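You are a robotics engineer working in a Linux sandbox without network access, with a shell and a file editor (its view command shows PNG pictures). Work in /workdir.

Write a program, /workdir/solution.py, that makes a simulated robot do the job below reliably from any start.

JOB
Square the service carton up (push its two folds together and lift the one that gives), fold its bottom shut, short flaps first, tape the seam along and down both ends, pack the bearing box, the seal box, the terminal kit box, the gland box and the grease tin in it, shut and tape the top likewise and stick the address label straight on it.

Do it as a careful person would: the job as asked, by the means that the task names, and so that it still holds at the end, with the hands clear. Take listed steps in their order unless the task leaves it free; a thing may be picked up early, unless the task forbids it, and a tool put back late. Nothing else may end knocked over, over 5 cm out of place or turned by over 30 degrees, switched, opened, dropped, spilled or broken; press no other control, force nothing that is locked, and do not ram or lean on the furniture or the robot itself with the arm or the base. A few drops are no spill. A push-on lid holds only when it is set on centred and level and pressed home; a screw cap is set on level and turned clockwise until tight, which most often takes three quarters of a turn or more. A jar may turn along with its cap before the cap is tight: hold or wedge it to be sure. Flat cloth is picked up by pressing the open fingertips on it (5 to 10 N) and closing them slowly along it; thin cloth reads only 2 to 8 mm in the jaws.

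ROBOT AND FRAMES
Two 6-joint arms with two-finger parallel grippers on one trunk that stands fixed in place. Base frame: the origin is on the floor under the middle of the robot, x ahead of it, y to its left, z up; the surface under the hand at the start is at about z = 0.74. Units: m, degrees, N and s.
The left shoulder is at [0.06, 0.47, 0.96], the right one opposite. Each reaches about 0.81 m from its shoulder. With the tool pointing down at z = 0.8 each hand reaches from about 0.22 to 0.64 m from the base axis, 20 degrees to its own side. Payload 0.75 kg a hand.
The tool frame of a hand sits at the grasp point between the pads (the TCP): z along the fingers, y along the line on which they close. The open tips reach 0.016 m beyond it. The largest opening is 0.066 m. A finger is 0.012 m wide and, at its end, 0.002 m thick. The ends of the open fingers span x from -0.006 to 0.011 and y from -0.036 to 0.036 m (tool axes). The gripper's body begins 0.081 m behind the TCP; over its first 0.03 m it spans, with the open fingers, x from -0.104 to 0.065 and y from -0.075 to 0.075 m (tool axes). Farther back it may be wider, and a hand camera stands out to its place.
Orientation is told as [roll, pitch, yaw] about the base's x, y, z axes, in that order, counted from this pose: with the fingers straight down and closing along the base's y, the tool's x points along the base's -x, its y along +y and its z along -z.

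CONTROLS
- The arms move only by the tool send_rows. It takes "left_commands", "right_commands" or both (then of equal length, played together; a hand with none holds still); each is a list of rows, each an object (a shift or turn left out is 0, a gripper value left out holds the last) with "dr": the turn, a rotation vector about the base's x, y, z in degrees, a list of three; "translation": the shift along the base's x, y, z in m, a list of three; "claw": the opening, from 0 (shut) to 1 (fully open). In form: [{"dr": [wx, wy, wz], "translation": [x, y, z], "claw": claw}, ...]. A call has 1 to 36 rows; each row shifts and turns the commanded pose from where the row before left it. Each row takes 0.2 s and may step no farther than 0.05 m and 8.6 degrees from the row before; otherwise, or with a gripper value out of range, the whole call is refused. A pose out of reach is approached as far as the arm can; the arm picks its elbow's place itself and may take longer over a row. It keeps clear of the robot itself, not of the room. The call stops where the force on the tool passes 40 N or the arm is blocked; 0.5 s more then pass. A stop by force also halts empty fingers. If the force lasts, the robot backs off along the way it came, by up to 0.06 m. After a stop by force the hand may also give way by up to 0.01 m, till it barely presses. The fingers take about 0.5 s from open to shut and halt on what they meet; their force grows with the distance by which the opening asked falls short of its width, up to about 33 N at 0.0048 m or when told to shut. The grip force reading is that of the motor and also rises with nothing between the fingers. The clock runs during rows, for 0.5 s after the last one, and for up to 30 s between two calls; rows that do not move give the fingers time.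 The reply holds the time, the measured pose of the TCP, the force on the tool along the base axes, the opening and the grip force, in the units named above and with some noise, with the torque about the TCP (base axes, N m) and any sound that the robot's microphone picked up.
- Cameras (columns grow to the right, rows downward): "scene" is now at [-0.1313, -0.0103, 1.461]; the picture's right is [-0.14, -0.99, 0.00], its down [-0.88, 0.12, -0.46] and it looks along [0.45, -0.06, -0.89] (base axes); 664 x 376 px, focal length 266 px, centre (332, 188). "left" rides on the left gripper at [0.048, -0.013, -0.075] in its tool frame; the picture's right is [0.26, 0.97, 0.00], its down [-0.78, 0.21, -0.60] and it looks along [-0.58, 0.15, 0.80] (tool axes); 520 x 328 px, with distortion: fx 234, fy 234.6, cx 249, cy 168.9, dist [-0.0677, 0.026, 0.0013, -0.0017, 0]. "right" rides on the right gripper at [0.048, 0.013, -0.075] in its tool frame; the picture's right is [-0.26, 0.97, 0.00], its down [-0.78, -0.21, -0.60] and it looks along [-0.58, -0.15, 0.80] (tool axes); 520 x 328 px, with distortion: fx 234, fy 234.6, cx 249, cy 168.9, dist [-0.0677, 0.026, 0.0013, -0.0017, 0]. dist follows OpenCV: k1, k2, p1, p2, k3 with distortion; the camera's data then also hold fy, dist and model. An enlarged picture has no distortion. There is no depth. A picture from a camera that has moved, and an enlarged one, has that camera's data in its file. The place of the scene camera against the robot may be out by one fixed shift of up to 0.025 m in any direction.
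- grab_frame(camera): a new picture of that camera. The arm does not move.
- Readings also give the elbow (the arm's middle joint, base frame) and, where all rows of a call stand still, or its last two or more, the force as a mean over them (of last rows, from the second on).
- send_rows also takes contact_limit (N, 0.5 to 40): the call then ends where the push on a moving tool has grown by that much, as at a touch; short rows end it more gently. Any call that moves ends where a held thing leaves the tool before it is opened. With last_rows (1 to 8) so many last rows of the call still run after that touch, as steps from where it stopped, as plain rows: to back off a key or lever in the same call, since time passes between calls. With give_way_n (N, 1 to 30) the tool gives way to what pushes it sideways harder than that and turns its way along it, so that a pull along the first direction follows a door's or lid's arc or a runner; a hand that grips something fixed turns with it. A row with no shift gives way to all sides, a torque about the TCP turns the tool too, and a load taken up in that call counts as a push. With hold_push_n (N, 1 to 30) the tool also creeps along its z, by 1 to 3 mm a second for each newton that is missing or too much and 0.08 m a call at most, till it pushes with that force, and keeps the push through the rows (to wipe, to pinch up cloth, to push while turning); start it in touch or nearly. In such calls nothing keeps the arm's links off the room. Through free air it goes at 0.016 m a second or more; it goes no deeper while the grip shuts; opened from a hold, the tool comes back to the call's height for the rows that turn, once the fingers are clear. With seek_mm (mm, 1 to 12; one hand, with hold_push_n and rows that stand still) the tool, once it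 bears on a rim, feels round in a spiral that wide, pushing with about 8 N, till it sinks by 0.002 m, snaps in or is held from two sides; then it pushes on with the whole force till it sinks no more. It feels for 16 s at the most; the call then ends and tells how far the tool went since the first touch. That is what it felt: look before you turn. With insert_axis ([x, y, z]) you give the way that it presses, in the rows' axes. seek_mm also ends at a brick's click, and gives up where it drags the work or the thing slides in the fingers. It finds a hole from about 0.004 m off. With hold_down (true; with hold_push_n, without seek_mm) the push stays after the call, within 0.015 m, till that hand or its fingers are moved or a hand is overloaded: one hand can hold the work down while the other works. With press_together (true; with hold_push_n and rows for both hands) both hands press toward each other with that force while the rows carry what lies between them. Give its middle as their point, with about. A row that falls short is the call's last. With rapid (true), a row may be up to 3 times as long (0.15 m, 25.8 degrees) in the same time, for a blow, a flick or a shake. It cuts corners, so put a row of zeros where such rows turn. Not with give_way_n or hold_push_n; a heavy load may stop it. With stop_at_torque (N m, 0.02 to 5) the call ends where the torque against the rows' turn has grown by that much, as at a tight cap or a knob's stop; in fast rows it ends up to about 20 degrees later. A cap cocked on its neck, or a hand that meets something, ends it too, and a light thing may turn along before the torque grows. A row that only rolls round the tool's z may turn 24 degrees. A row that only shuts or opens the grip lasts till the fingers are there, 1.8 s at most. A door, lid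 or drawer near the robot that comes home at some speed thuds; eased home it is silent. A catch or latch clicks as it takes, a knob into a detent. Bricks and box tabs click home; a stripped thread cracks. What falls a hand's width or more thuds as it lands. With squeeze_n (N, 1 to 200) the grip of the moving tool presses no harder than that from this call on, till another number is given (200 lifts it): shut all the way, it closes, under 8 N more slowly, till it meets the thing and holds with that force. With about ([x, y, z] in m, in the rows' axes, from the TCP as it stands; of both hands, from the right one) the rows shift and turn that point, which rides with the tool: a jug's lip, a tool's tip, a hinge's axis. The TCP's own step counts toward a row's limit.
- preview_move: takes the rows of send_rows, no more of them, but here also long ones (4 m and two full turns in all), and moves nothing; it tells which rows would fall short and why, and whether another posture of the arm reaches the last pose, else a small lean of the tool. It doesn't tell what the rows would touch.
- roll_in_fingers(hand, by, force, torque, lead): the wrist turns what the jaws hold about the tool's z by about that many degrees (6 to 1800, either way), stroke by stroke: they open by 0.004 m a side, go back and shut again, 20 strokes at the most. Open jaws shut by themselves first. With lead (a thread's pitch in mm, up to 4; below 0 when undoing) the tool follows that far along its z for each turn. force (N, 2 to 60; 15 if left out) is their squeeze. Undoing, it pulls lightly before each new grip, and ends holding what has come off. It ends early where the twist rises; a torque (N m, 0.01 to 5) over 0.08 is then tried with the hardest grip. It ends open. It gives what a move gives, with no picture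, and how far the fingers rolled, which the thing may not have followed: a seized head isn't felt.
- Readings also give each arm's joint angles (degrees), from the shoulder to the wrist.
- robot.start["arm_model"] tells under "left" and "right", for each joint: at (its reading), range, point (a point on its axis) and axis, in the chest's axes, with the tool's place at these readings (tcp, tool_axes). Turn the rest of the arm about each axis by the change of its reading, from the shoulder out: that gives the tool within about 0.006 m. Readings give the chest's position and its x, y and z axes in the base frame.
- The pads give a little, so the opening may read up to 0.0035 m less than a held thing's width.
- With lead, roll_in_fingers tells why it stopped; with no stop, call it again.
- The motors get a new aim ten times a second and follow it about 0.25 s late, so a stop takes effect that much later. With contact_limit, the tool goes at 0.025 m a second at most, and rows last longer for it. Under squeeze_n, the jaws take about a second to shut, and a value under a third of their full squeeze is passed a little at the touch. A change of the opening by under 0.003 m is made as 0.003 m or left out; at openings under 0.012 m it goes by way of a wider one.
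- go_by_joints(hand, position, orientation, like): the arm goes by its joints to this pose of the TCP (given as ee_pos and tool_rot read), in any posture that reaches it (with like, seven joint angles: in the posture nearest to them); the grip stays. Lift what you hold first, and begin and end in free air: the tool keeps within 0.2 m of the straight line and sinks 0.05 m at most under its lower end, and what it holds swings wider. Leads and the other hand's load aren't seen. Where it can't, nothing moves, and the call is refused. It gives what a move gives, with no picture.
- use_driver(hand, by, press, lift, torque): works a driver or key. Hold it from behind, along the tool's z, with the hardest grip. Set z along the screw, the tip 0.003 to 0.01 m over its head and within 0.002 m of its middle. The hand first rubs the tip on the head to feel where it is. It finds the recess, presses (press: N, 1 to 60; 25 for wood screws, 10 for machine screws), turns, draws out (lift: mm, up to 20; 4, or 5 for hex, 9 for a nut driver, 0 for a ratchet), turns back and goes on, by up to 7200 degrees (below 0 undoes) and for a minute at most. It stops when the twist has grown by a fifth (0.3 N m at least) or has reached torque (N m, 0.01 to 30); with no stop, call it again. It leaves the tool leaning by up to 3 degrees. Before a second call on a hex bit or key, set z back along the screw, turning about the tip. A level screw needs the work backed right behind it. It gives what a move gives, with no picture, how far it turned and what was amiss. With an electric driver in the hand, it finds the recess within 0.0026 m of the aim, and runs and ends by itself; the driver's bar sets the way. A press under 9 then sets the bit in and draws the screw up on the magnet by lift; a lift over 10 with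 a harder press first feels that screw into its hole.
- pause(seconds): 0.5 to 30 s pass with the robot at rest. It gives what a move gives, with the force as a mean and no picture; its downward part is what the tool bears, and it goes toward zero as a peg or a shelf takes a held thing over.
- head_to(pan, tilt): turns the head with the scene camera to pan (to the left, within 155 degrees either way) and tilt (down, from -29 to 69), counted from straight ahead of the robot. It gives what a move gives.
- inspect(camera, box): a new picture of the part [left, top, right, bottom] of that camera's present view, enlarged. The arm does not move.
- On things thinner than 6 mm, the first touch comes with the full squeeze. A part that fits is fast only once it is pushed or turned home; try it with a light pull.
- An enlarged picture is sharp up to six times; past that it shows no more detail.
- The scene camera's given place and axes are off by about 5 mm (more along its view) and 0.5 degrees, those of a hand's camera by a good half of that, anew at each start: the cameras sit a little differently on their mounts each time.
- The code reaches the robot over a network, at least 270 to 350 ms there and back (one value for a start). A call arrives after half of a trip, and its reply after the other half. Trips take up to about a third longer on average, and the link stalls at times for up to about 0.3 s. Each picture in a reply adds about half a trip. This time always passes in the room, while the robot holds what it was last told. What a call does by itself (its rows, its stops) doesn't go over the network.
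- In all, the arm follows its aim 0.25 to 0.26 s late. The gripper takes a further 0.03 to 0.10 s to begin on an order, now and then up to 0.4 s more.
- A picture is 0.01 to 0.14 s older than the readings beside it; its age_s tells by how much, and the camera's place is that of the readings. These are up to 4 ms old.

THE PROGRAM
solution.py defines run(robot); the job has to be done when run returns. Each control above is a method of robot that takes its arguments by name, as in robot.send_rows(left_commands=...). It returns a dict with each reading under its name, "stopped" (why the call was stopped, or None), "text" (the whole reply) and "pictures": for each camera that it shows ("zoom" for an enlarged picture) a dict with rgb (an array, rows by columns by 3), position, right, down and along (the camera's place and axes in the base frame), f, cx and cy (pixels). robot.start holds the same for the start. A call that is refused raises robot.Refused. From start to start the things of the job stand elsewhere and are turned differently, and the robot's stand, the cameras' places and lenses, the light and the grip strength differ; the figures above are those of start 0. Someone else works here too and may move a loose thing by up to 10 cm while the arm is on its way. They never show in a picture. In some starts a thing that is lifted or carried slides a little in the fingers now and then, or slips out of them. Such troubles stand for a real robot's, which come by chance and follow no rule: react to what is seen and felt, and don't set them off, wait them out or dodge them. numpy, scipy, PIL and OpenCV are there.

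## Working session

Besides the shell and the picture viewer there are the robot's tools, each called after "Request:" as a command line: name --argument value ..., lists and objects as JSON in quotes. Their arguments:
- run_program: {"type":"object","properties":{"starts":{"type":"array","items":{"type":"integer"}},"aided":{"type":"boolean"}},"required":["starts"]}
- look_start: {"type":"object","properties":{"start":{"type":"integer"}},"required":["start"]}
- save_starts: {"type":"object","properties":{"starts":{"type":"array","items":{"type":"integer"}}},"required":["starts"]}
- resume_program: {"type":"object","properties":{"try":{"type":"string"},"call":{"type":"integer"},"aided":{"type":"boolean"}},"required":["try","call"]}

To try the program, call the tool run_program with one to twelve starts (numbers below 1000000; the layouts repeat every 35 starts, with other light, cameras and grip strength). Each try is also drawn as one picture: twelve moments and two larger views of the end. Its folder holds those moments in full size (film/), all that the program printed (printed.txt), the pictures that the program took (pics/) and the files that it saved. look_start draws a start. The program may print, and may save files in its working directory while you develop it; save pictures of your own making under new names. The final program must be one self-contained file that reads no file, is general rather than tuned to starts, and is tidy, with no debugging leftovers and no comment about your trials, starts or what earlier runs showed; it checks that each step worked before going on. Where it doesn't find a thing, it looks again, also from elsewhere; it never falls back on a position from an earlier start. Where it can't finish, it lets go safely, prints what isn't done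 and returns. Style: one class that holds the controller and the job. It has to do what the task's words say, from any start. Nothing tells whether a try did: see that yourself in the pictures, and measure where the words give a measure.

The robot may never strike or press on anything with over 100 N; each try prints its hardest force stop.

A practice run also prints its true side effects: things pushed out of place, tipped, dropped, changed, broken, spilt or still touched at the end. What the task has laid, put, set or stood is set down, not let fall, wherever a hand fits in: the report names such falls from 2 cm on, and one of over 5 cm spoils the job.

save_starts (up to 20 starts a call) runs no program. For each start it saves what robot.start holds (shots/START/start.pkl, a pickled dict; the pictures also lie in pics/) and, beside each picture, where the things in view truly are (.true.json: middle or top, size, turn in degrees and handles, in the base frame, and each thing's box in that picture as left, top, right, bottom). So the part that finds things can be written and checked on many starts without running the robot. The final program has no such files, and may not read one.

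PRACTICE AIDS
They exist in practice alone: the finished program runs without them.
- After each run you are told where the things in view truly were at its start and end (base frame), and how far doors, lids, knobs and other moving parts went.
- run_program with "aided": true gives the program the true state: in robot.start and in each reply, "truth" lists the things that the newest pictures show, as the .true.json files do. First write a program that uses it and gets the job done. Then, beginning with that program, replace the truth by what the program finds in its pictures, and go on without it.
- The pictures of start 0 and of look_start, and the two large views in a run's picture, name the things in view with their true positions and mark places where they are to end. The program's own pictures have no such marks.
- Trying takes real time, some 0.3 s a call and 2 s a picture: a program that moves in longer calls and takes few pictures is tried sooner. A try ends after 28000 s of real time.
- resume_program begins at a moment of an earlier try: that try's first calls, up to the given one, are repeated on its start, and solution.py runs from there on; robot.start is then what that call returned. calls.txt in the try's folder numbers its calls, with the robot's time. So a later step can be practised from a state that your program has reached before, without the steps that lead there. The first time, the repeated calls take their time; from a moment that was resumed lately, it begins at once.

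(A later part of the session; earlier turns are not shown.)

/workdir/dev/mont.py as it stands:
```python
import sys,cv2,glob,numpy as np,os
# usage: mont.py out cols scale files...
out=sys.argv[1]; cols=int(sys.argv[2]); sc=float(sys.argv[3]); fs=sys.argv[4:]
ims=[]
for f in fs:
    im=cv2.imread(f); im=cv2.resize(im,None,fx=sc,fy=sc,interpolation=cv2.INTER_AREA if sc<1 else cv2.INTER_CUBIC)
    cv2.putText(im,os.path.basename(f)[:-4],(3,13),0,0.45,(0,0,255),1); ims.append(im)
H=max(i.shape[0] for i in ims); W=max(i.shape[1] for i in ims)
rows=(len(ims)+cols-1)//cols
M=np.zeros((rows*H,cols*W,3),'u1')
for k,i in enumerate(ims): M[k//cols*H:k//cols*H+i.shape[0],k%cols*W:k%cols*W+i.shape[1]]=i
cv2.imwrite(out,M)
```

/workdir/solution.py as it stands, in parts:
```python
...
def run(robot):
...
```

View /workdir/dev/v.png

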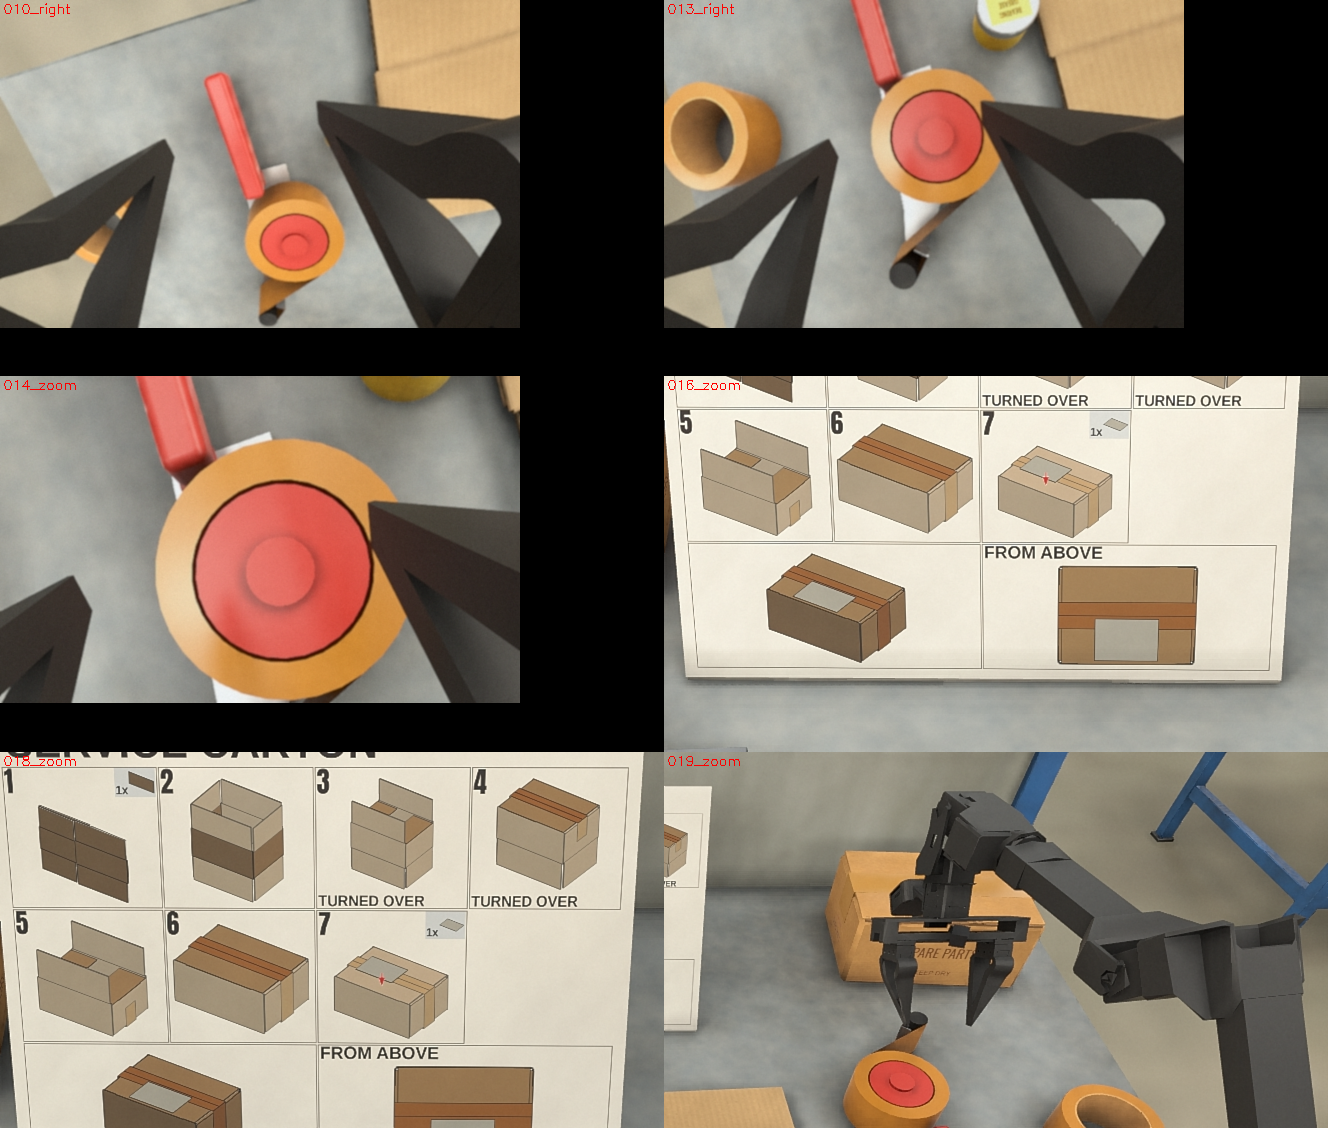

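```bash
cd /workdir; cat runs/005_start0/calls.txt; ls -la runs/005_start0; df -h /workdir | tail -1
cat > dev/harness.py <<'EOF'
"""Development only: records every call, and replays the first calls of an earlier try."""
import pickle, os, sys, numpy as np, cv2, json
class Mismatch(BaseException): pass
def pack(r):
    if not isinstance(r,dict): return r
    r=dict(r); P={}
    for c,p in r.get('pictures',{}).items():
        p=dict(p); p['rgb']=cv2.imencode('.png',np.ascontiguousarray(p['rgb']),[cv2.IMWRITE_PNG_COMPRESSION,1])[1].tobytes(); P[c]=p
    r['pictures']=P; return r
def unpack(r):
    if not isinstance(r,dict): return r
    r=dict(r); P={}
    for c,p in r.get('pictures',{}).items():
        p=dict(p); p['rgb']=cv2.imdecode(np.frombuffer(p['rgb'],'u1'),1); P[c]=p
    r['pictures']=P; return r
def rundir(name):
    name=str(name)
    if os.path.isdir(name): return name
    import glob
    g=glob.glob('/workdir/runs/%s*'%(name.zfill(3)+'_' if name.isdigit() else name)); return sorted(g)[0]
def load(name):
    out=[]
    with open(rundir(name)+'/log.pkl','rb') as f:
        while True:
            try: out.append(pickle.load(f))
            except EOFError: return out
def same(a,b):
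    if isinstance(a,dict): return isinstance(b,dict) and a.keys()==b.keys() and all(same(a[k],b[k]) for k in a)
    if isinstance(a,(list,tuple,np.ndarray)): return isinstance(b,(list,tuple,np.ndarray)) and len(a)==len(b) and all(same(x,y) for x,y in zip(a,b))
    if isinstance(a,(float,np.floating)): return abs(a-b)<2e-5
    return a==b
class OffRefused(Exception): pass
class Rec:
    def __init__(s,robot,replay=None,upto=0,strict=True):
        s._r=robot; s.n=0; s._log=load(replay) if replay else None; s._upto=upto if replay else 0; s._strict=strict
        s.Refused=robot.Refused if robot else OffRefused
        s._f=open('log.pkl','wb') if robot else None
        first=s._log[0] if replay else ('start',{},pack(robot.start))
        s.start=unpack(first[2]); s._w(first)
    def _w(s,e):
        if s._f: pickle.dump(e,s._f); s._f.flush()
    def __getattr__(s,name):
        def call(**kw):
            s.n+=1
            if s.n<=s._upto:
                if s.n>=len(s._log): raise Mismatch(s.n-1,'end of log')
                e=s._log[s.n]
                if e[0]!=name or (s._strict and not same(e[1],kw)): raise Mismatch(s.n-1,name,e[0])
                s._w(e)
                if isinstance(e[2],str): raise s.Refused(e[2])
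                return unpack(e[2])
            try: r=getattr(s._r,name)(**kw)
            except s._r.Refused as x:
                s._w((name,kw,str(x))); raise
            s._w((name,kw,pack(r))); return r
        return call
EOF
cat > dev/lib.py <<'EOF'
import numpy as np, json, sys
from scipy.spatial.transform import Rotation as Rot
np.set_printoptions(precision=4,suppress=True,linewidth=200)
A=lambda *a: np.array(a[0] if len(a)==1 else a,float)
DOWN=np.diag([-1.,1,-1]); H=('left','right')
def unit(v): v=np.asarray(v,float); return v/np.linalg.norm(v)
def rot(rpy): return Rot.from_euler('xyz',rpy,degrees=True).as_matrix()@DOWN
def rpy(R): return Rot.from_matrix(R@DOWN).as_euler('xyz',degrees=True)
def turn(axis,deg): return Rot.from_rotvec(unit(axis)*np.radians(deg)).as_matrix()
def rz(d): return turn([0,0,1],d)
def rv(R): return Rot.from_matrix(R).as_rotvec(degrees=True)
def frame(z,y=None,x=None):
    z=unit(z)
    if y is not None: x=unit(np.cross(y,z))
    else: x=unit(np.asarray(x)-z*(z@np.asarray(x)))
    return np.stack([x,np.cross(z,x),z],1)
def aim(yaw,lean,roll=0):
    "fingers lean from straight down toward the heading yaw; roll about the fingers"
    return rz(yaw)@turn([0,1,0],-lean)@DOWN@rz(roll)
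LO=A(-175,-104,2,-175,-105,-175); HI=A(175,70,178,175,126,175)
def fk(h,q,links=False):
    s=1 if h=='right' else -1
    R=rz(s*q[0]); p0=A(.06,-.47*s,.96)
    R=R@turn([0,1,0],q[1]); p1=p0+R@A(.06,0,.3)
    R=R@turn([0,1,0],q[2]); p2=p1+R@A(0,0,.3)
    R=R@rz(s*q[3])@turn([0,1,0],q[4])@rz(s*q[5]); p3=p2+R@A(0,0,.1998)
    return (p0,p1,p2,p3,R) if links else (p3,R)
def ik(h,p,R,flip=False):
    s=1 if h=='right' else -1
    w=p-R[:,2]*.1998-A(.06,-.47*s,.96); a=np.hypot(.06,.3); off=np.degrees(np.arctan2(.06,.3))
    r=np.hypot(w[0],w[1]); d=np.linalg.norm(w); c=(d*d-a*a-.09)/(2*a*.3)
    if abs(c)>1: return None
    e=np.arccos(c); q1=np.degrees(np.arctan2(w[1],w[0]))
    q2=np.degrees(np.arctan2(r,w[2])-np.arctan2(.3*np.sin(e),a+.3*np.cos(e)))-off; q3=np.degrees(e)+off
    M=(rz(q1)@turn([0,1,0],q2+q3)).T@R
    q4,q5,q6=Rot.from_matrix(M).as_euler('ZYZ',degrees=True)
    if flip: q4,q5,q6=(q4+360)%360-180,-q5,(q6+360)%360-180
    return A(s*q1,q2,q3,s*q4,q5,s*q6)
class Rig:
    def __init__(s,robot):
        s.r=robot; s.last=robot.start; s.truth={}
        s.cmd={h:s.pose(h) for h in H}; s.f=open('dbg.txt','w') if robot._r else sys.stdout; s.note(robot.start)
    def log(s,*a):
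        if s.r._r: print(f'[{s.r.n}]',*a,file=s.f,flush=True)
    def note(s,r):
        if 'left_ee_pos' in r: s.last=r
        for t in r.get('truth',[]) or []: s.truth[t['name'].replace('service carton','c').strip()]=t
        return r
    def pose(s,h): return A(s.last[h+'_ee_pos']),rot(s.last[h+'_tool_rot'])
    def q(s,h): return A(s.last[h+'_joint angles'])[[0,1,3,4,5,6]]
    def go(s,left=None,right=None,v=0.15,w=35,rest=1,claw=None,quiet=False,**kw):
        "left/right: a pose or a list of poses (same count)"
        W={h:([x] if isinstance(x,tuple) else list(x)) for h,x in (('left',left),('right',right)) if x is not None}
        cur={h:s.cmd[h] for h in W}; rows={h:[] for h in W}; poses={h:[] for h in W}
        for k in range(max(map(len,W.values()))):
            T={h:W[h][min(k,len(W[h])-1)] for h in W}
            T={h:(A(T[h][0]),cur[h][1] if T[h][1] is None else T[h][1]) for h in W}
            D={h:(T[h][0]-cur[h][0],rv(T[h][1]@cur[h][1].T)) for h in W}
            n=max(1,int(np.ceil(max(max(np.linalg.norm(d)/v,np.linalg.norm(a)/w) for d,a in D.values())/.2-1e-6)))
            for h in W:
                for i in range(n):
                    rows[h].append({'translation':[float(x) for x in D[h][0]/n],'dr':[float(x) for x in D[h][1]/n]})
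                    poses[h].append((cur[h][0]+D[h][0]*(i+1)/n,Rot.from_rotvec(D[h][1]*(i+1)/n,degrees=True).as_matrix()@cur[h][1]))
                cur[h]=T[h]
        for h in W:
            rows[h]+=[{} for _ in range(rest)]; poses[h]+=[cur[h]]*rest
            c=claw.get(h) if isinstance(claw,dict) else claw
            if c is not None: rows[h][0]['claw']=float(c)
        N=len(rows[h])
        for i in range(0,N,36):
            r=s.note(s.r.send_rows(**{h+'_commands':rows[h][i:i+36] for h in W},**kw))
            for h in W: s.cmd[h]=poses[h][min(i+36,N)-1]
            if r['stopped']:
                s.log('STOPPED',r['stopped'])
                for h in W: s.cmd[h]=s.pose(h)
                break
        if not quiet:
            for h in W:
                p,R=s.pose(h)
                s.log(h[0],'cmd',cur[h][0],'err',((p-cur[h][0])*1e3).round(1),rv(R@cur[h][1].T).round(1),'F',r[h+'_ft_force'],'q',s.q(h).round().astype(int),'op',r[h+'_opening'])
        extra=[l for l in r['text'].split('\n') if not l.startswith(('t:','left_','right_','chest','head','left joints','right joints'))]
        if extra: s.log(extra)
        return r
    def grip(s,h,claw,**kw):
        r=s.note(s.r.send_rows(**{h+'_commands':[{'claw':float(claw)},{}]},**kw)); s.log('grip',h,claw,r[h+'_opening'],r[h+'_gripper_force'],r['stopped']); return r
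    def jgo(s,h,p,R,flip=False):
        q=ik(h,A(p),R,flip); kw={}
        if q is not None: kw['like']=[float(x) for x in np.insert(q,2,0)]
        r=s.note(s.r.go_by_joints(hand=h,position=[float(x) for x in p],orientation=[float(x) for x in rpy(R)],**kw)); s.cmd[h]=(A(p),R)
        pp,RR=s.pose(h); s.log('jgo',h,A(p),'err',((pp-A(p))*1e3).round(1),rv(RR@R.T).round(1),s.q(h).round(),r['stopped']); return r
    def pic(s,cam='scene',box=None):
        r=s.note(s.r.inspect(camera=cam,box=[int(b) for b in box]) if box is not None else s.r.grab_frame(camera=cam)); return next(iter(r['pictures'].values()))
    def state(s):
        o=[]
        for n,t in s.truth.items():
            if n=='c': o.append(f"c {t['centre']} yaw {t['yaw']} tilt {t['tilt']}")
            elif n.startswith('c ') and 'now' in t: o.append(''.join(w[0] for w in n.split()[1:3])+f" {t['now']:.0f}")
        s.log(' | '.join(sorted(o)))
EOF
cat > dev/mk.py <<'EOF'
"""mk.py exp.py [try]: writes solution.py for an experiment; with a try, finds the call to resume from."""
import sys,os,io,contextlib
sys.path.insert(0,'/workdir/dev'); import harness
src=open(sys.argv[1]).read(); rep=None; upto=0
if len(sys.argv)>2:
    rep=os.path.basename(harness.rundir(sys.argv[2])); g={'__name__':'x'}; exec(compile(src,sys.argv[1],'exec'),g)
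    R=harness.Rec(None,rep,10**9)
    try: g['main'](R); upto=R.n
    except harness.Mismatch as m: upto=m.args[0]; print(m.args)
    if len(sys.argv)>3: upto=min(upto,int(sys.argv[3]))
    print('resume',rep,upto)
open('/workdir/solution.py','w').write("import sys; sys.path.insert(0,'/workdir/dev'); import harness\n"+src+f"\n\ndef run(robot):\n    main(harness.Rec(robot,{rep!r},{upto}))\n")
EOF
python3 - <<'EOF'
import sys,pickle; sys.path.insert(0,'dev')
from lib import *
for s in range(3):
    d=pickle.load(open(f'shots/{s}/start.pkl','rb'))
    for h in H:
        q=A(d['arm_model'][h]['at'])[[0,1,3,4,5,6]]; p,R=fk(h,q)
        print(p-d[h+'_ee_pos'],rv(R@rot(d[h+'_tool_rot']).T),ik(h,p,R)-q)
print(ik('right',A(.52,-.4,.9),rot([0,35,0])),ik('left',A(.25,.55,1.1),rot([0,0,0])))
EOF
cat > dev/e1.py <<'EOF'
from lib import *
def look(g,h,target,cam,up=[0,0,1]):
    # put the camera of hand h at cam, looking at target
    s=1 if h=='left' else -1
    al=A(-.58,.15*s,.8); dn=A(-.78,.21*s,-.6); C=frame(al,y=dn); W=frame(A(target)-A(cam),y=up)
    R=W@C.T; return A(cam)-R@A(.048,-.013*s,-.075),R
def main(robot):
    g=Rig(robot)
    g.go(left=([.25,.55,1.1],DOWN),right=([.3,-.5,1.05],DOWN))
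    robot.head_to(pan=0,tilt=55)
    T=A(.60,-.39,.77)
    for cam,up in (([.52,-.39,.93],[1,0,0]),([.50,-.55,.90],[0,0,1]),([.48,-.25,.92],[0,0,1])):
        p,R=look(g,'right',T,cam,up); g.log(p,ik('right',p,R))
        try: g.jgo('right',p,R)
        except robot.Refused as e: g.log(e); continue
        g.pic('right'); g.pic('right',[149,100,349,230])
    T=A(.50,.355,.81)
    for cam,up in (([.40,.52,.90],[0,0,1]),([.33,.35,.86],[0,0,1])):
        p,R=look(g,'left',T,cam,up); g.log(p,ik('left',p,R))
        try: g.jgo('left',p,R)
        except robot.Refused as e: g.log(e); continue
        g.pic('left'); g.pic('left',[119,87,379,251])
    g.pic('scene')
EOF
python3 dev/mk.py dev/e1.py
```

```text
1 0.2 s preview_move
2 0.5 s preview_move
3 3.5 s send_rows
4 7.4 s send_rows
5 8.4 s send_rows
6 9.5 s send_rows
7 10.5 s send_rows
8 12.3 s send_rows
9 12.6 s grab_frame
10 15.2 s send_rows
11 15.5 s grab_frame
12 15.9 s inspect
13 17.6 s head_to
14 17.9 s inspect
15 18.3 s inspect
16 18.8 s inspect
total 1132
drwxr-xr-x 4 agent agent    4096 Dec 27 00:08 .
drwxr-xr-x 5 agent agent    4096 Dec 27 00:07 ..
-rw-r--r-- 1 agent agent     303 Jan  1  1970 calls.txt
drwxr-xr-x 2 agent agent    4096 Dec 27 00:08 film
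-rw-r--r-- 1 agent agent 1129571 Jan  1  1970 film.png
drwxr-xr-x 2 agent agent    4096 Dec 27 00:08 pics
-rw-r--r-- 1 agent agent    1276 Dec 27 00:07 printed.txt
-rw-r--r-- 1 agent agent    1756 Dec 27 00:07 solution.py
/dev/vda        252G  1.4G   80G   2% /
[ 0.0002 -0.0002  0.    ] [-0.0037  0.0435 -0.025 ] [ 0.  0. -0.  0.  0.  0.]
[ 0.0001  0.0005 -0.0002] [-0.0462 -0.0051  0.0086] [ 0. -0.  0.  0. -0.  0.]
[ 0.0002 -0.0002 -0.0001] [0.0294 0.0557 0.0084] [0. 0. 0. 0. 0. 0.]
[ 0.0001  0.0003 -0.0001] [-0.029  0.078  0.084] [-0. -0.  0.  0. -0. -0.]
[ 0.0006 -0.0003  0.0001] [-0.0161  0.0043 -0.073 ] [ 0.  0. -0. -0.  0.  0.]
[ 0.      0.0003 -0.0004] [0.0303 0.034  0.0031] [ 0. -0.  0.  0. -0.  0.]
[  6.9458  54.7209  39.2203   4.6307 120.7782   8.0722] [-22.8337 -28.4324 109.3379  -0.      99.0945 -22.8337]
```

Request:
run_program --starts '[0]' --aided true

```text
start 0: the program ran to its end; ended at 24 s after 18 calls; force stops 0; side effects: none; picture: runs/006_start0/film.png
truly, at the start (base frame, m): bearing box middle [0.347, 0.21, 0.757], turned 73.0 degrees; service carton inside top [0.339, 0.016, 0.828], turned -87.0 degrees; seal box middle [0.31, 0.312, 0.752], turned -159.0 degrees; terminal kit box middle [0.528, 0.229, 0.758], turned 2.0 degrees; gland box middle [0.412, 0.328, 0.756], turned 60.0 degrees; grease tin middle [0.404, -0.306, 0.758], turned -88.0 degrees; address label middle [0.528, 0.359, 0.815], turned -75.0 degrees; service carton front bottom flap middle [0.289, 0.013, 0.742], turned to 0.0 degrees (shut 90.0, open 0.0); service carton left bottom flap middle [0.291, 0.049, 0.749], turned to 0.0 degrees (shut 90.0, open 0.0); service carton back bottom flap middle [0.298, -0.156, 0.752], turned to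 0.0 degrees (shut 90.0, open 0.0); service carton left wall middle [0.381, 0.053, 0.749], turned to 2.0 degrees (shut 90.0, open 0.0); service carton back wall middle [0.392, -0.151, 0.752], turned to 178.0 degrees (shut 90.0, open 0.0); label feeder middle [0.554, 0.365, 0.777], turned -75.0 degrees; service carton front top flap middle [0.477, 0.023, 0.742], turned to 0.0 degrees (shut 90.0, open 0.0); service carton left top flap middle [0.471, 0.058, 0.749], turned to 0.0 degrees (shut 90.0, open 0.0); service carton back top flap middle [0.485, -0.147, 0.752], turned to 0.0 degrees (shut 90.0, open 0.0)
truly, at the end (base frame, m): bearing box middle [0.347, 0.21, 0.757], turned 73.0 degrees; service carton inside top [0.339, 0.016, 0.828], turned -87.0 degrees; seal box middle [0.31, 0.312, 0.752], turned -159.0 degrees; terminal kit box middle [0.528, 0.229, 0.758], turned 2.0 degrees; gland box middle [0.412, 0.328, 0.756], turned 60.0 degrees; grease tin middle [0.404, -0.306, 0.758], turned -88.0 degrees; address label middle [0.528, 0.359, 0.815], turned -75.0 degrees; red tape gun middle [0.466, -0.4, 0.769], turned 5.0 degrees; label feeder middle [0.554, 0.365, 0.777], turned -75.0 degrees; service carton back top flap middle [0.485, -0.147, 0.752], turned to 0.0 degrees (shut 90.0, open 0.0); parcel tape roll middle [0.49, 0.515, 0.764], turned -90.0 degrees; service carton back wall middle [0.392, -0.151, 0.752], turned to 178.0 degrees (shut 90.0, open 0.0); service carton back bottom flap middle [0.298, -0.156, 0.752], turned to 0.0 degrees (shut 90.0, open 0.0); service carton left wall middle [0.381, 0.053, 0.749], turned to 2.0 degrees (shut 90.0, open 0.0); service carton left top flap middle [0.471, 0.058, 0.749], turned to 0.0 degrees (shut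 90.0, open 0.0); service carton left bottom flap middle [0.291, 0.049, 0.749], turned to 0.0 degrees (shut 90.0, open 0.0)
truly, parts that move: service carton front bottom flap turns from 90 (shut) to 0 (open) degrees: 0 at the start, 0 to 0 on the way, 0 at the end; service carton left bottom flap turns from 90 (shut) to 0 (open) degrees: 0 at the start, 0 to 0 on the way, 0 at the end; service carton back bottom flap turns from 90 (shut) to 0 (open) degrees: 0 at the start, 0 to 0 on the way, 0 at the end; service carton left wall turns from 90 (shut) to 0 (open) degrees: 2 at the start, 2 to 2 on the way, 2 at the end; service carton back wall turns from 90 (shut) to 0 (open) degrees: 178 at the start, 178 to 178 on the way, 178 at the end; service carton front top flap turns from 90 (shut) to 0 (open) degrees: 0 at the start, 0 to 0 on the way, 0 at the end; service carton left top flap turns from 90 (shut) to 0 (open) degrees: 0 at the start, 0 to 0 on the way, 0 at the end; service carton back top flap turns from 90 (shut) to 0 (open) degrees: 0 at the start, 0 to 0 on the way, 0 at the end
```

```bash
cd /workdir; cat > dev/last.sh <<'EOF'
#!/bin/bash
# last.sh [npics] [cols] [scale] [tail lines]: montage of the newest try's last pictures, and its log
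d=$(ls -d /workdir/runs/*/ | sort -V | tail -1); echo $d
tail -n ${4:-40} $d/dbg.txt | cut -c1-230
[ "${1:-6}" != 0 ] && python3 /workdir/dev/mont.py /workdir/dev/v.png ${2:-3} ${3:-0.8} $(ls $d/pics/*.png | sort -V | tail -${1:-6})
true
EOF
chmod +x dev/last.sh; dev/last.sh 11 3 1
```

```text
/workdir/runs/006_start0/
[1] l cmd [0.25 0.55 1.1 ] err [1.2 2.  3. ] [-0.3 -0.3 -0. ] F [6.3, 1.2, 3.9] q [-24 -28 108   0  99 -24] op 0.066
[1] r cmd [ 0.3  -0.5   1.05] err [-1.3  0.9  2. ] [ 0.8  0.4 -0.1] F [-1.2, 0.8, -1.8] q [ -8 -22 114   1  89  -8] op 0.066
[2] [ 0.5556 -0.3906  0.8473] [ 8.6015 43.8927 63.6949  1.2668 82.6034 -6.5636]
[3] jgo right [ 0.5556 -0.3906  0.8473] err [-5.8 -1.7 -6.7] [-0.2  1.3  0.1] [ 8. 44. 65.  1. 83. -7.] None
[5] [ 0.5382 -0.4901  0.8448] [ -9.423   28.5882  93.7716  21.7826  52.0865 -94.8912]
[6] jgo right [ 0.5382 -0.4901  0.8448] err [ -4.5   0.8 -14.6] [0.2 2.  0.1] [ -9.  30.  94.  21.  52. -95.] None
[8] [ 0.5228 -0.3008  0.8593] [ 25.5609  31.7049  84.0931 -15.5272  61.658   67.2303]
[9] jgo right [ 0.5228 -0.3008  0.8593] err [-4.  -2.1 -6.9] [-0.1  1.   0.3] [ 25.  32.  85. -15.  61.  67.] None
[11] [0.4416 0.4525 0.8574] [ -10.6991   12.0022  121.752    40.3015   42.9114 -113.5854]
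[12] jgo left [0.4416 0.4525 0.8574] err [-0.9  1.6 -0.7] [ 0.1  0.3 -0. ] [ -11.   12.  122.   40.   43. -113.] None
[14] [0.4147 0.3531 0.8297] [ 27.3044   9.4888 139.1894 -95.6684  17.2094 105.0281]
[15] jgo left [0.4147 0.3531 0.8297] err [-1.3  2.  -7. ] [0.6 0.9 0.4] [ 27.  11. 139. -95.  18. 105.] None
```

View /workdir/dev/v.png

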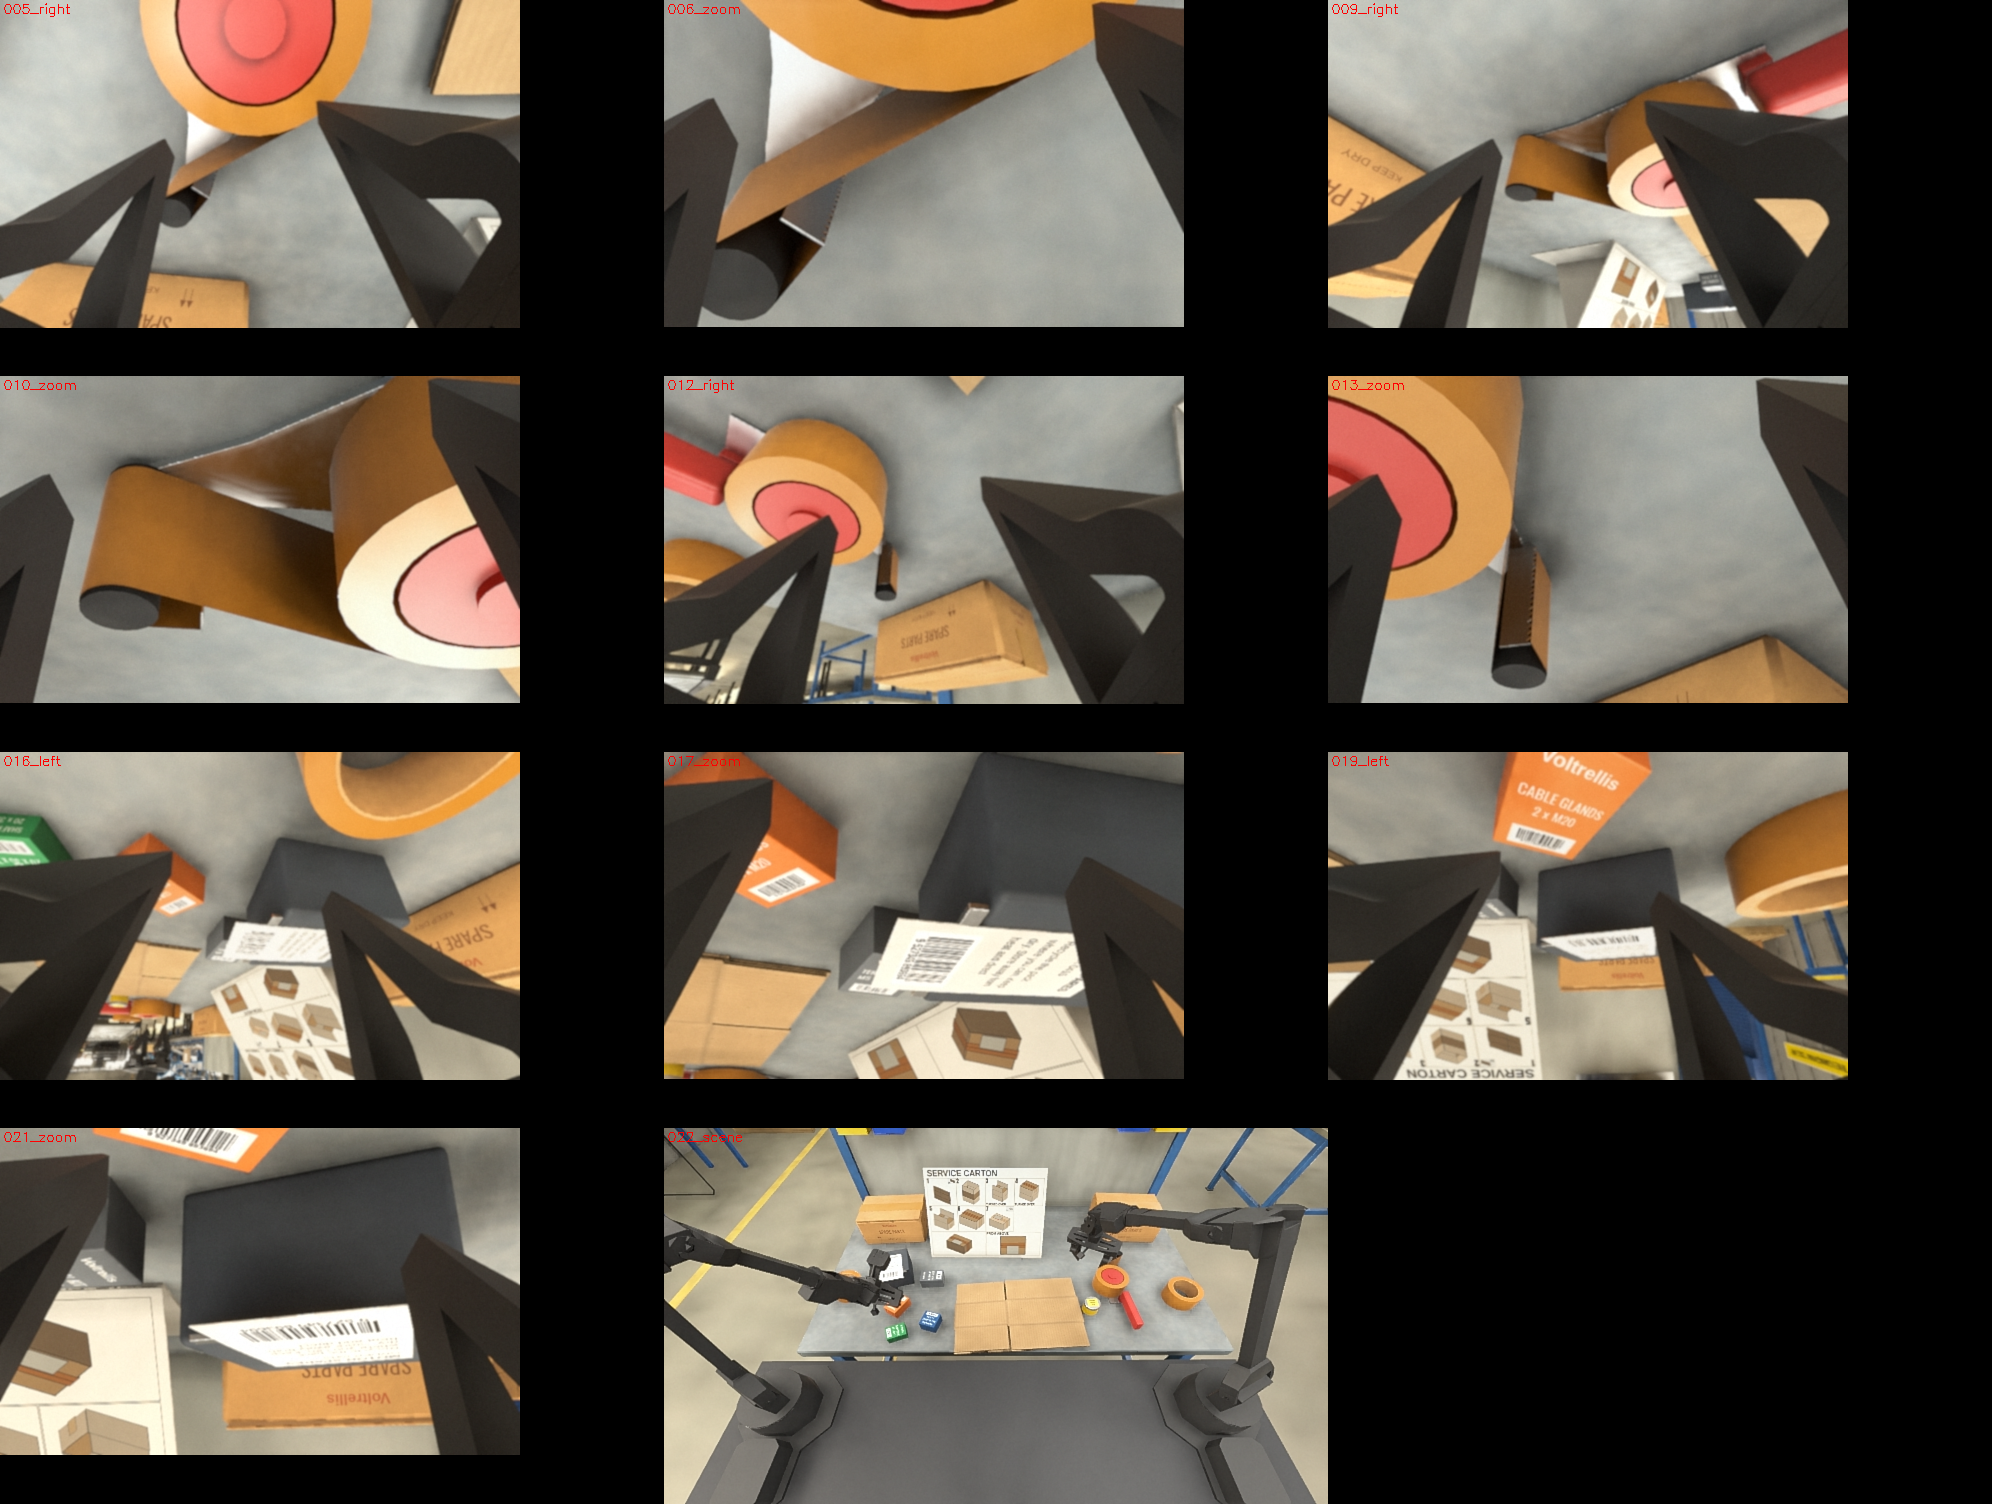

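```bash
cd /workdir; cat > dev/cam.py <<'EOF'
import numpy as np,cv2,json
def loadpic(f):
    p={k:(np.array(v) if isinstance(v,list) else v) for k,v in json.load(open(f[:-4]+'.json')).items()}; p['rgb']=cv2.imread(f)[:,:,::-1].copy(); return p
def proj(p,P):
    P=np.asarray(P,float)-p['position']; d=P@p['along']; x=P@p['right']/d; y=P@p['down']/d
    if p.get('dist') is not None:
        k1,k2,p1,p2,k3=p['dist']; r=x*x+y*y; g=1+k1*r+k2*r*r+k3*r**3
        x,y=x*g+2*p1*x*y+p2*(r+2*x*x),y*g+p1*(r+2*y*y)+2*p2*x*y
    return np.stack([p['cx']+p['f']*x,p['cy']+p.get('fy',p['f'])*y],-1)
def ray(p,uv):
    K=np.array([[p['f'],0,p['cx']],[0,p.get('fy',p['f']),p['cy']],[0,0,1.]])
    x=cv2.undistortPoints(np.array(uv,float).reshape(-1,1,2),K,np.array(p['dist'],float) if p.get('dist') is not None else None).reshape(-1,2)
    return (x[:,:1]*p['right']+x[:,1:]*p['down']+p['along']).squeeze()
def onz(p,uv,z):
    d=ray(p,uv); return p['position']+d*((z-p['position'][2])/d[...,2])[...,None]
def top(p,c,yaw,z,sx,sy,res,grid=0.02):
    u=np.arange(-sx,sx,res); v=np.arange(sy,-sy,-res); U,V=np.meshgrid(u,v); a=np.radians(yaw)
    P=np.stack([c[0]+U*np.cos(a)-V*np.sin(a),c[1]+U*np.sin(a)+V*np.cos(a),np.full_like(U,z)],-1)
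    m=proj(p,P).astype('f4'); im=cv2.remap(p['rgb'],m[...,0],m[...,1],cv2.INTER_CUBIC)[:,:,::-1].copy()
    if grid:
        o=im.copy()
        for g in np.arange(-20,21)*grid:
            x=int(round((g+sx)/res)); y=int(round((sy-g)/res))
            cv2.line(o,(x,0),(x,im.shape[0]),(255,255,0),1); cv2.line(o,(0,y),(im.shape[1],y),(255,255,0),1)
            cv2.putText(im,'%d'%round(g*1e3),(x,10),0,.35,(0,0,255)); cv2.putText(im,'%d'%round(g*1e3),(0,y),0,.35,(0,0,255))
        im=cv2.addWeighted(im,.8,o,.2,0)
    return im
EOF
python3 - <<'EOF'
import sys; sys.path.insert(0,'dev')
from cam import *
ims=[top(loadpic(f),(.466,-.4),5,.794,.18,.08,.0004) for f in ('runs/005_start0/pics/010_right.png','runs/005_start0/pics/013_right.png','runs/003_start0/pics/008_zoom.png')]
cv2.imwrite('dev/v.png',np.vstack(ims))
EOF
```

```text
(no output)
```

View /workdir/dev/v.png

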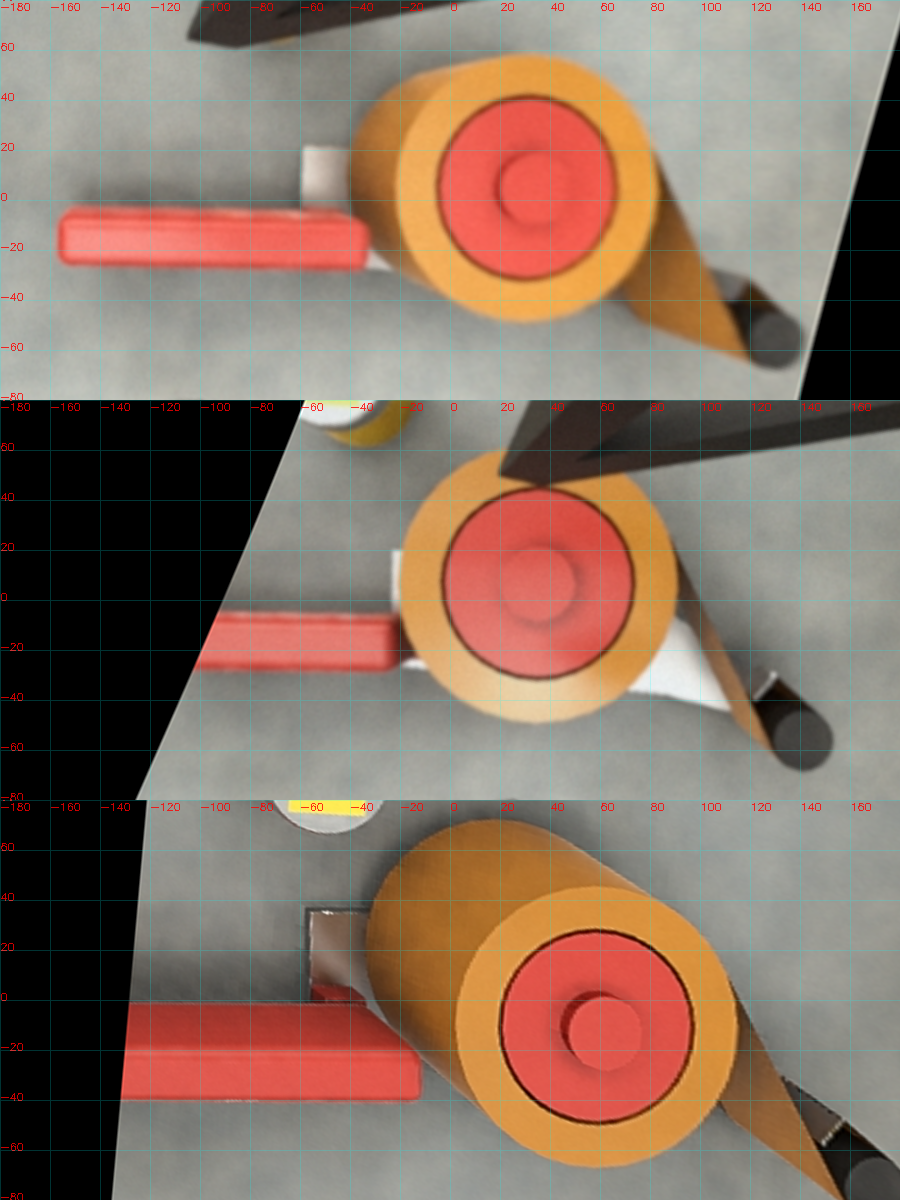

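```bash
cd /workdir
cat > dev/e2.py <<'EOF'
from lib import *
def main(robot):
    g=Rig(robot)
    g.go(left=([.3,.3,1.0],DOWN),right=([.3,-.4,1.0],DOWN))
    robot.head_to(pan=0,tilt=55); g.pic(); g.state()
    c=A(.383,.018,.74); Y=-87; u=rz(Y)@A(1,0,0); w=rz(Y)@A(0,1,0); Z=A(0,0,1)
    P=lambda a,b,z:c+a*u+b*w+z*Z
    RL=aim(Y,15,90); RR=aim(Y+180,15,-90)
    g.log(ik('left',P(-.13,-.02,.02),RL),ik('right',P(.3,-.035,.02),RR))
    g.go(left=(P(-.135,-.0,.08),RL),right=(P(.305,-.04,.08),RR),claw=0)
    g.go(left=(P(-.135,-.0,.04),RL),right=(P(.305,-.04,.04),RR))
    g.pic(box=[240,150,440,263]); g.pic('left'); g.pic('right')
    g.go(left=(P(-.135,-.0,-.01),RL),v=.02,contact_limit=5)
    g.log(g.last['text'][:400])
    g.go(left=g.cmd['left'],rest=3)
    g.go(right=(P(.305,-.04,-.01),RR),v=.02,contact_limit=5)
    g.go(right=g.cmd['right'],rest=3)
    g.pic(box=[240,150,440,263]); g.pic('left'); g.pic('right')
EOF
python3 dev/mk.py dev/e2.py
```

```text
(no output)
```

Request:
run_program --starts '[0]' --aided true

```text
start 0: the program ran to its end; ended at 25 s after 15 calls; force stops 0; side effects: none; picture: runs/007_start0/film.png
truly, at the start (base frame, m): bearing box middle [0.347, 0.21, 0.757], turned 73.0 degrees; service carton inside top [0.339, 0.016, 0.828], turned -87.0 degrees; seal box middle [0.31, 0.312, 0.752], turned -159.0 degrees; terminal kit box middle [0.528, 0.229, 0.758], turned 2.0 degrees; gland box middle [0.412, 0.328, 0.756], turned 60.0 degrees; grease tin middle [0.404, -0.306, 0.758], turned -88.0 degrees; address label middle [0.528, 0.359, 0.815], turned -75.0 degrees; service carton front bottom flap middle [0.289, 0.013, 0.742], turned to 0.0 degrees (shut 90.0, open 0.0); service carton left bottom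 flap middle [0.291, 0.049, 0.749], turned to 0.0 degrees (shut 90.0, open 0.0); service carton back bottom flap middle [0.298, -0.156, 0.752], turned to 0.0 degrees (shut 90.0, open 0.0); service carton left wall middle [0.381, 0.053, 0.749], turned to 2.0 degrees (shut 90.0, open 0.0); service carton back wall middle [0.392, -0.151, 0.752], turned to 178.0 degrees (shut 90.0, open 0.0); label feeder middle [0.554, 0.365, 0.777], turned -75.0 degrees; service carton front top flap middle [0.477, 0.023, 0.742], turned to 0.0 degrees (shut 90.0, open 0.0); service carton left top flap middle [0.471, 0.058, 0.749], turned to 0.0 degrees (shut 90.0, open 0.0); service carton back top flap middle [0.485, -0.147, 0.752], turned to 0.0 degrees (shut 90.0, open 0.0)
truly, at the end (base frame, m): service carton middle [0.383, 0.018, 0.742], turned -87.0 degrees; bearing box middle [0.347, 0.21, 0.757], turned 73.0 degrees; service carton inside top [0.339, 0.016, 0.828], turned -87.0 degrees; seal box middle [0.31, 0.312, 0.752], turned -159.0 degrees; terminal kit box middle [0.528, 0.229, 0.758], turned 2.0 degrees; gland box middle [0.412, 0.328, 0.756], turned 60.0 degrees; grease tin middle [0.404, -0.306, 0.758], turned -88.0 degrees; address label middle [0.528, 0.359, 0.815], turned -75.0 degrees; service carton left wall middle [0.381, 0.053, 0.749], turned to 2.0 degrees (shut 90.0, open 0.0); service carton right wall middle [0.394, -0.187, 0.745], turned to 2.0 degrees (shut 90.0, open 0.0); service carton right bottom flap middle [0.304, -0.191, 0.745], turned to -0.0 degrees (shut 90.0, open 0.0); service carton left bottom flap middle [0.291, 0.049, 0.749], turned to 0.0 degrees (shut 90.0, open 0.0); service carton left top flap middle [0.471, 0.058, 0.749],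 turned to 0.0 degrees (shut 90.0, open 0.0); service carton back wall middle [0.392, -0.151, 0.752], turned to 178.0 degrees (shut 90.0, open 0.0); service carton back bottom flap middle [0.298, -0.156, 0.752], turned to 0.0 degrees (shut 90.0, open 0.0); service carton front bottom flap middle [0.289, 0.013, 0.742], turned to 0.0 degrees (shut 90.0, open 0.0)
truly, parts that move: service carton front bottom flap turns from 90 (shut) to 0 (open) degrees: 0 at the start, 0 to 0 on the way, 0 at the end; service carton left bottom flap turns from 90 (shut) to 0 (open) degrees: 0 at the start, 0 to 0 on the way, 0 at the end; service carton back bottom flap turns from 90 (shut) to 0 (open) degrees: 0 at the start, 0 to 0 on the way, 0 at the end; service carton left wall turns from 90 (shut) to 0 (open) degrees: 2 at the start, 2 to 2 on the way, 2 at the end; service carton back wall turns from 90 (shut) to 0 (open) degrees: 178 at the start, 178 to 178 on the way, 178 at the end; service carton front top flap turns from 90 (shut) to 0 (open) degrees: 0 at the start, 0 to 0 on the way, 0 at the end; service carton left top flap turns from 90 (shut) to 0 (open) degrees: 0 at the start, 0 to 0 on the way, 0 at the end; service carton back top flap turns from 90 (shut) to 0 (open) degrees: 0 at the start, 0 to 0 on the way, 0 at the end
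```

```bash
cd /workdir; dev/last.sh 6 3 0.8
```

```text
/workdir/runs/007_start0/
[1] l cmd [0.3 0.3 1. ] err [0.4 0.1 1. ] [0.4 0.3 0.3] F [7.9, -5.5, 2.3] q [ 35 -11 113   0  78  36] op 0.066
[1] r cmd [ 0.3 -0.4  1. ] err [-1.8  1.2  4.8] [ 0.6  0.2 -0. ] F [6.4, 2.9, 3.2] q [ 16 -20 121   1  79  16] op 0.066
[3] bb 0 | bt 0 | bw 178 | fb 0 | ft 0 | lb 0 | lt 0 | lw 2
[3] [  42.7773   31.6337  108.7094   20.8626   30.4561 -151.4174] [ 23.7648  24.2864 124.2094  29.5705  29.3666 175.1201]
[4] l cmd [0.3759 0.1528 0.82  ] err [-8.3  7.6  8.4] [0.9 2.7 6.6] F [-5.6, 5.3, 2.1] q [  40   23  106   16   43 -141] op 0.0
[4] r cmd [ 0.359  -0.2887  0.82  ] err [-3.3 -7.9 18.2] [-0.9 -0.7 10. ] F [2.4, -0.1, 3.1] q [ 22  11 124  20  44 175] op 0.0
[4] ['right hand out of reach, approached as far as the arm can: row 25 (row 25: joint 6 at its end (1 is at the shoulder); short by 0.004 m and 3.0 degrees)']
[5] l cmd [0.3759 0.1528 0.78  ] err [-5.2  4.2 12. ] [0.3 2.1 6.5] F [0.5, -1.4, 4.5] q [  40   28  107   18   37 -144] op 0.0
[5] r cmd [ 0.359  -0.2887  0.78  ] err [-3.8 -7.2 17.5] [-0.9 -0.7  9.7] F [2.0, -0.3, 3.8] q [ 23  17 125  23  37 171] op 0.0
[9] STOPPED stopped in row 11 (left hand): the force on the tool changed by as much as was asked; the commanded pose now lies on the row's line, as far along as the tool got
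[9] l cmd [0.3759 0.1528 0.73  ] err [-6.3  5.2 29.4] [0.3 2.5 6.4] F [-0.5, -1.0, -0.8] q [  40   32  107   21   32 -147] op 0.0
[9] ["stopped in row 11 (left hand): the force on the tool changed by as much as was asked; the commanded pose now lies on the row's line, as far along as the tool got"]
[9] t: 17.0
left_ee_pos: [0.3696, 0.158, 0.7594]
left_tool_rot: [14.4, -2.4, -170.6]
left_ft_force: [-0.5, -1.0, -0.8]
left_moment: [-0.16, -0.2, 0.1]
left_opening: 0.0
left_gripper_force: 25.7
left_joint angles: [40.2, 32.4, 0.0, 107.3, 20.9, 32.4, -147.1]
left_elbow: [0.221, 0.334, 1.1811]
right_ee_pos: [0.3545, -0.2954, 0.7969]
right_tool_rot: [-14.1, 0.5, -167.3]
right_ft_force: [-2.7, -0.4, 0.2]

[10] l cmd [0.3696 0.158  0.7594] err [-0.4  0.7 -0.4] [ 0.4  0.2 -0. ] F [-0.7, -0.6, 0.1] q [  40   32  107   20   33 -146] op 0.0
[11] STOPPED stopped in row 14 (right hand): the force on the tool changed by as much as was asked; the commanded pose now lies on the row's line, as far along as the tool got
[11] r cmd [ 0.359  -0.2887  0.73  ] err [-2.4 -6.4 27.8] [-0.5 -1.   9.7] F [-3.9, -1.6, 2.2] q [ 22  24 125  29  30 165] op 0.0
[11] ["stopped in row 14 (right hand): the force on the tool changed by as much as was asked; the commanded pose now lies on the row's line, as far along as the tool got"]
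[12] r cmd [ 0.3566 -0.2951  0.7578] err [ 0.   0.  -0.1] [-0.2 -0.  -0.1] F [0.8, -0.6, 2.7] q [ 23  24 125  28  30 165] op 0.0
```

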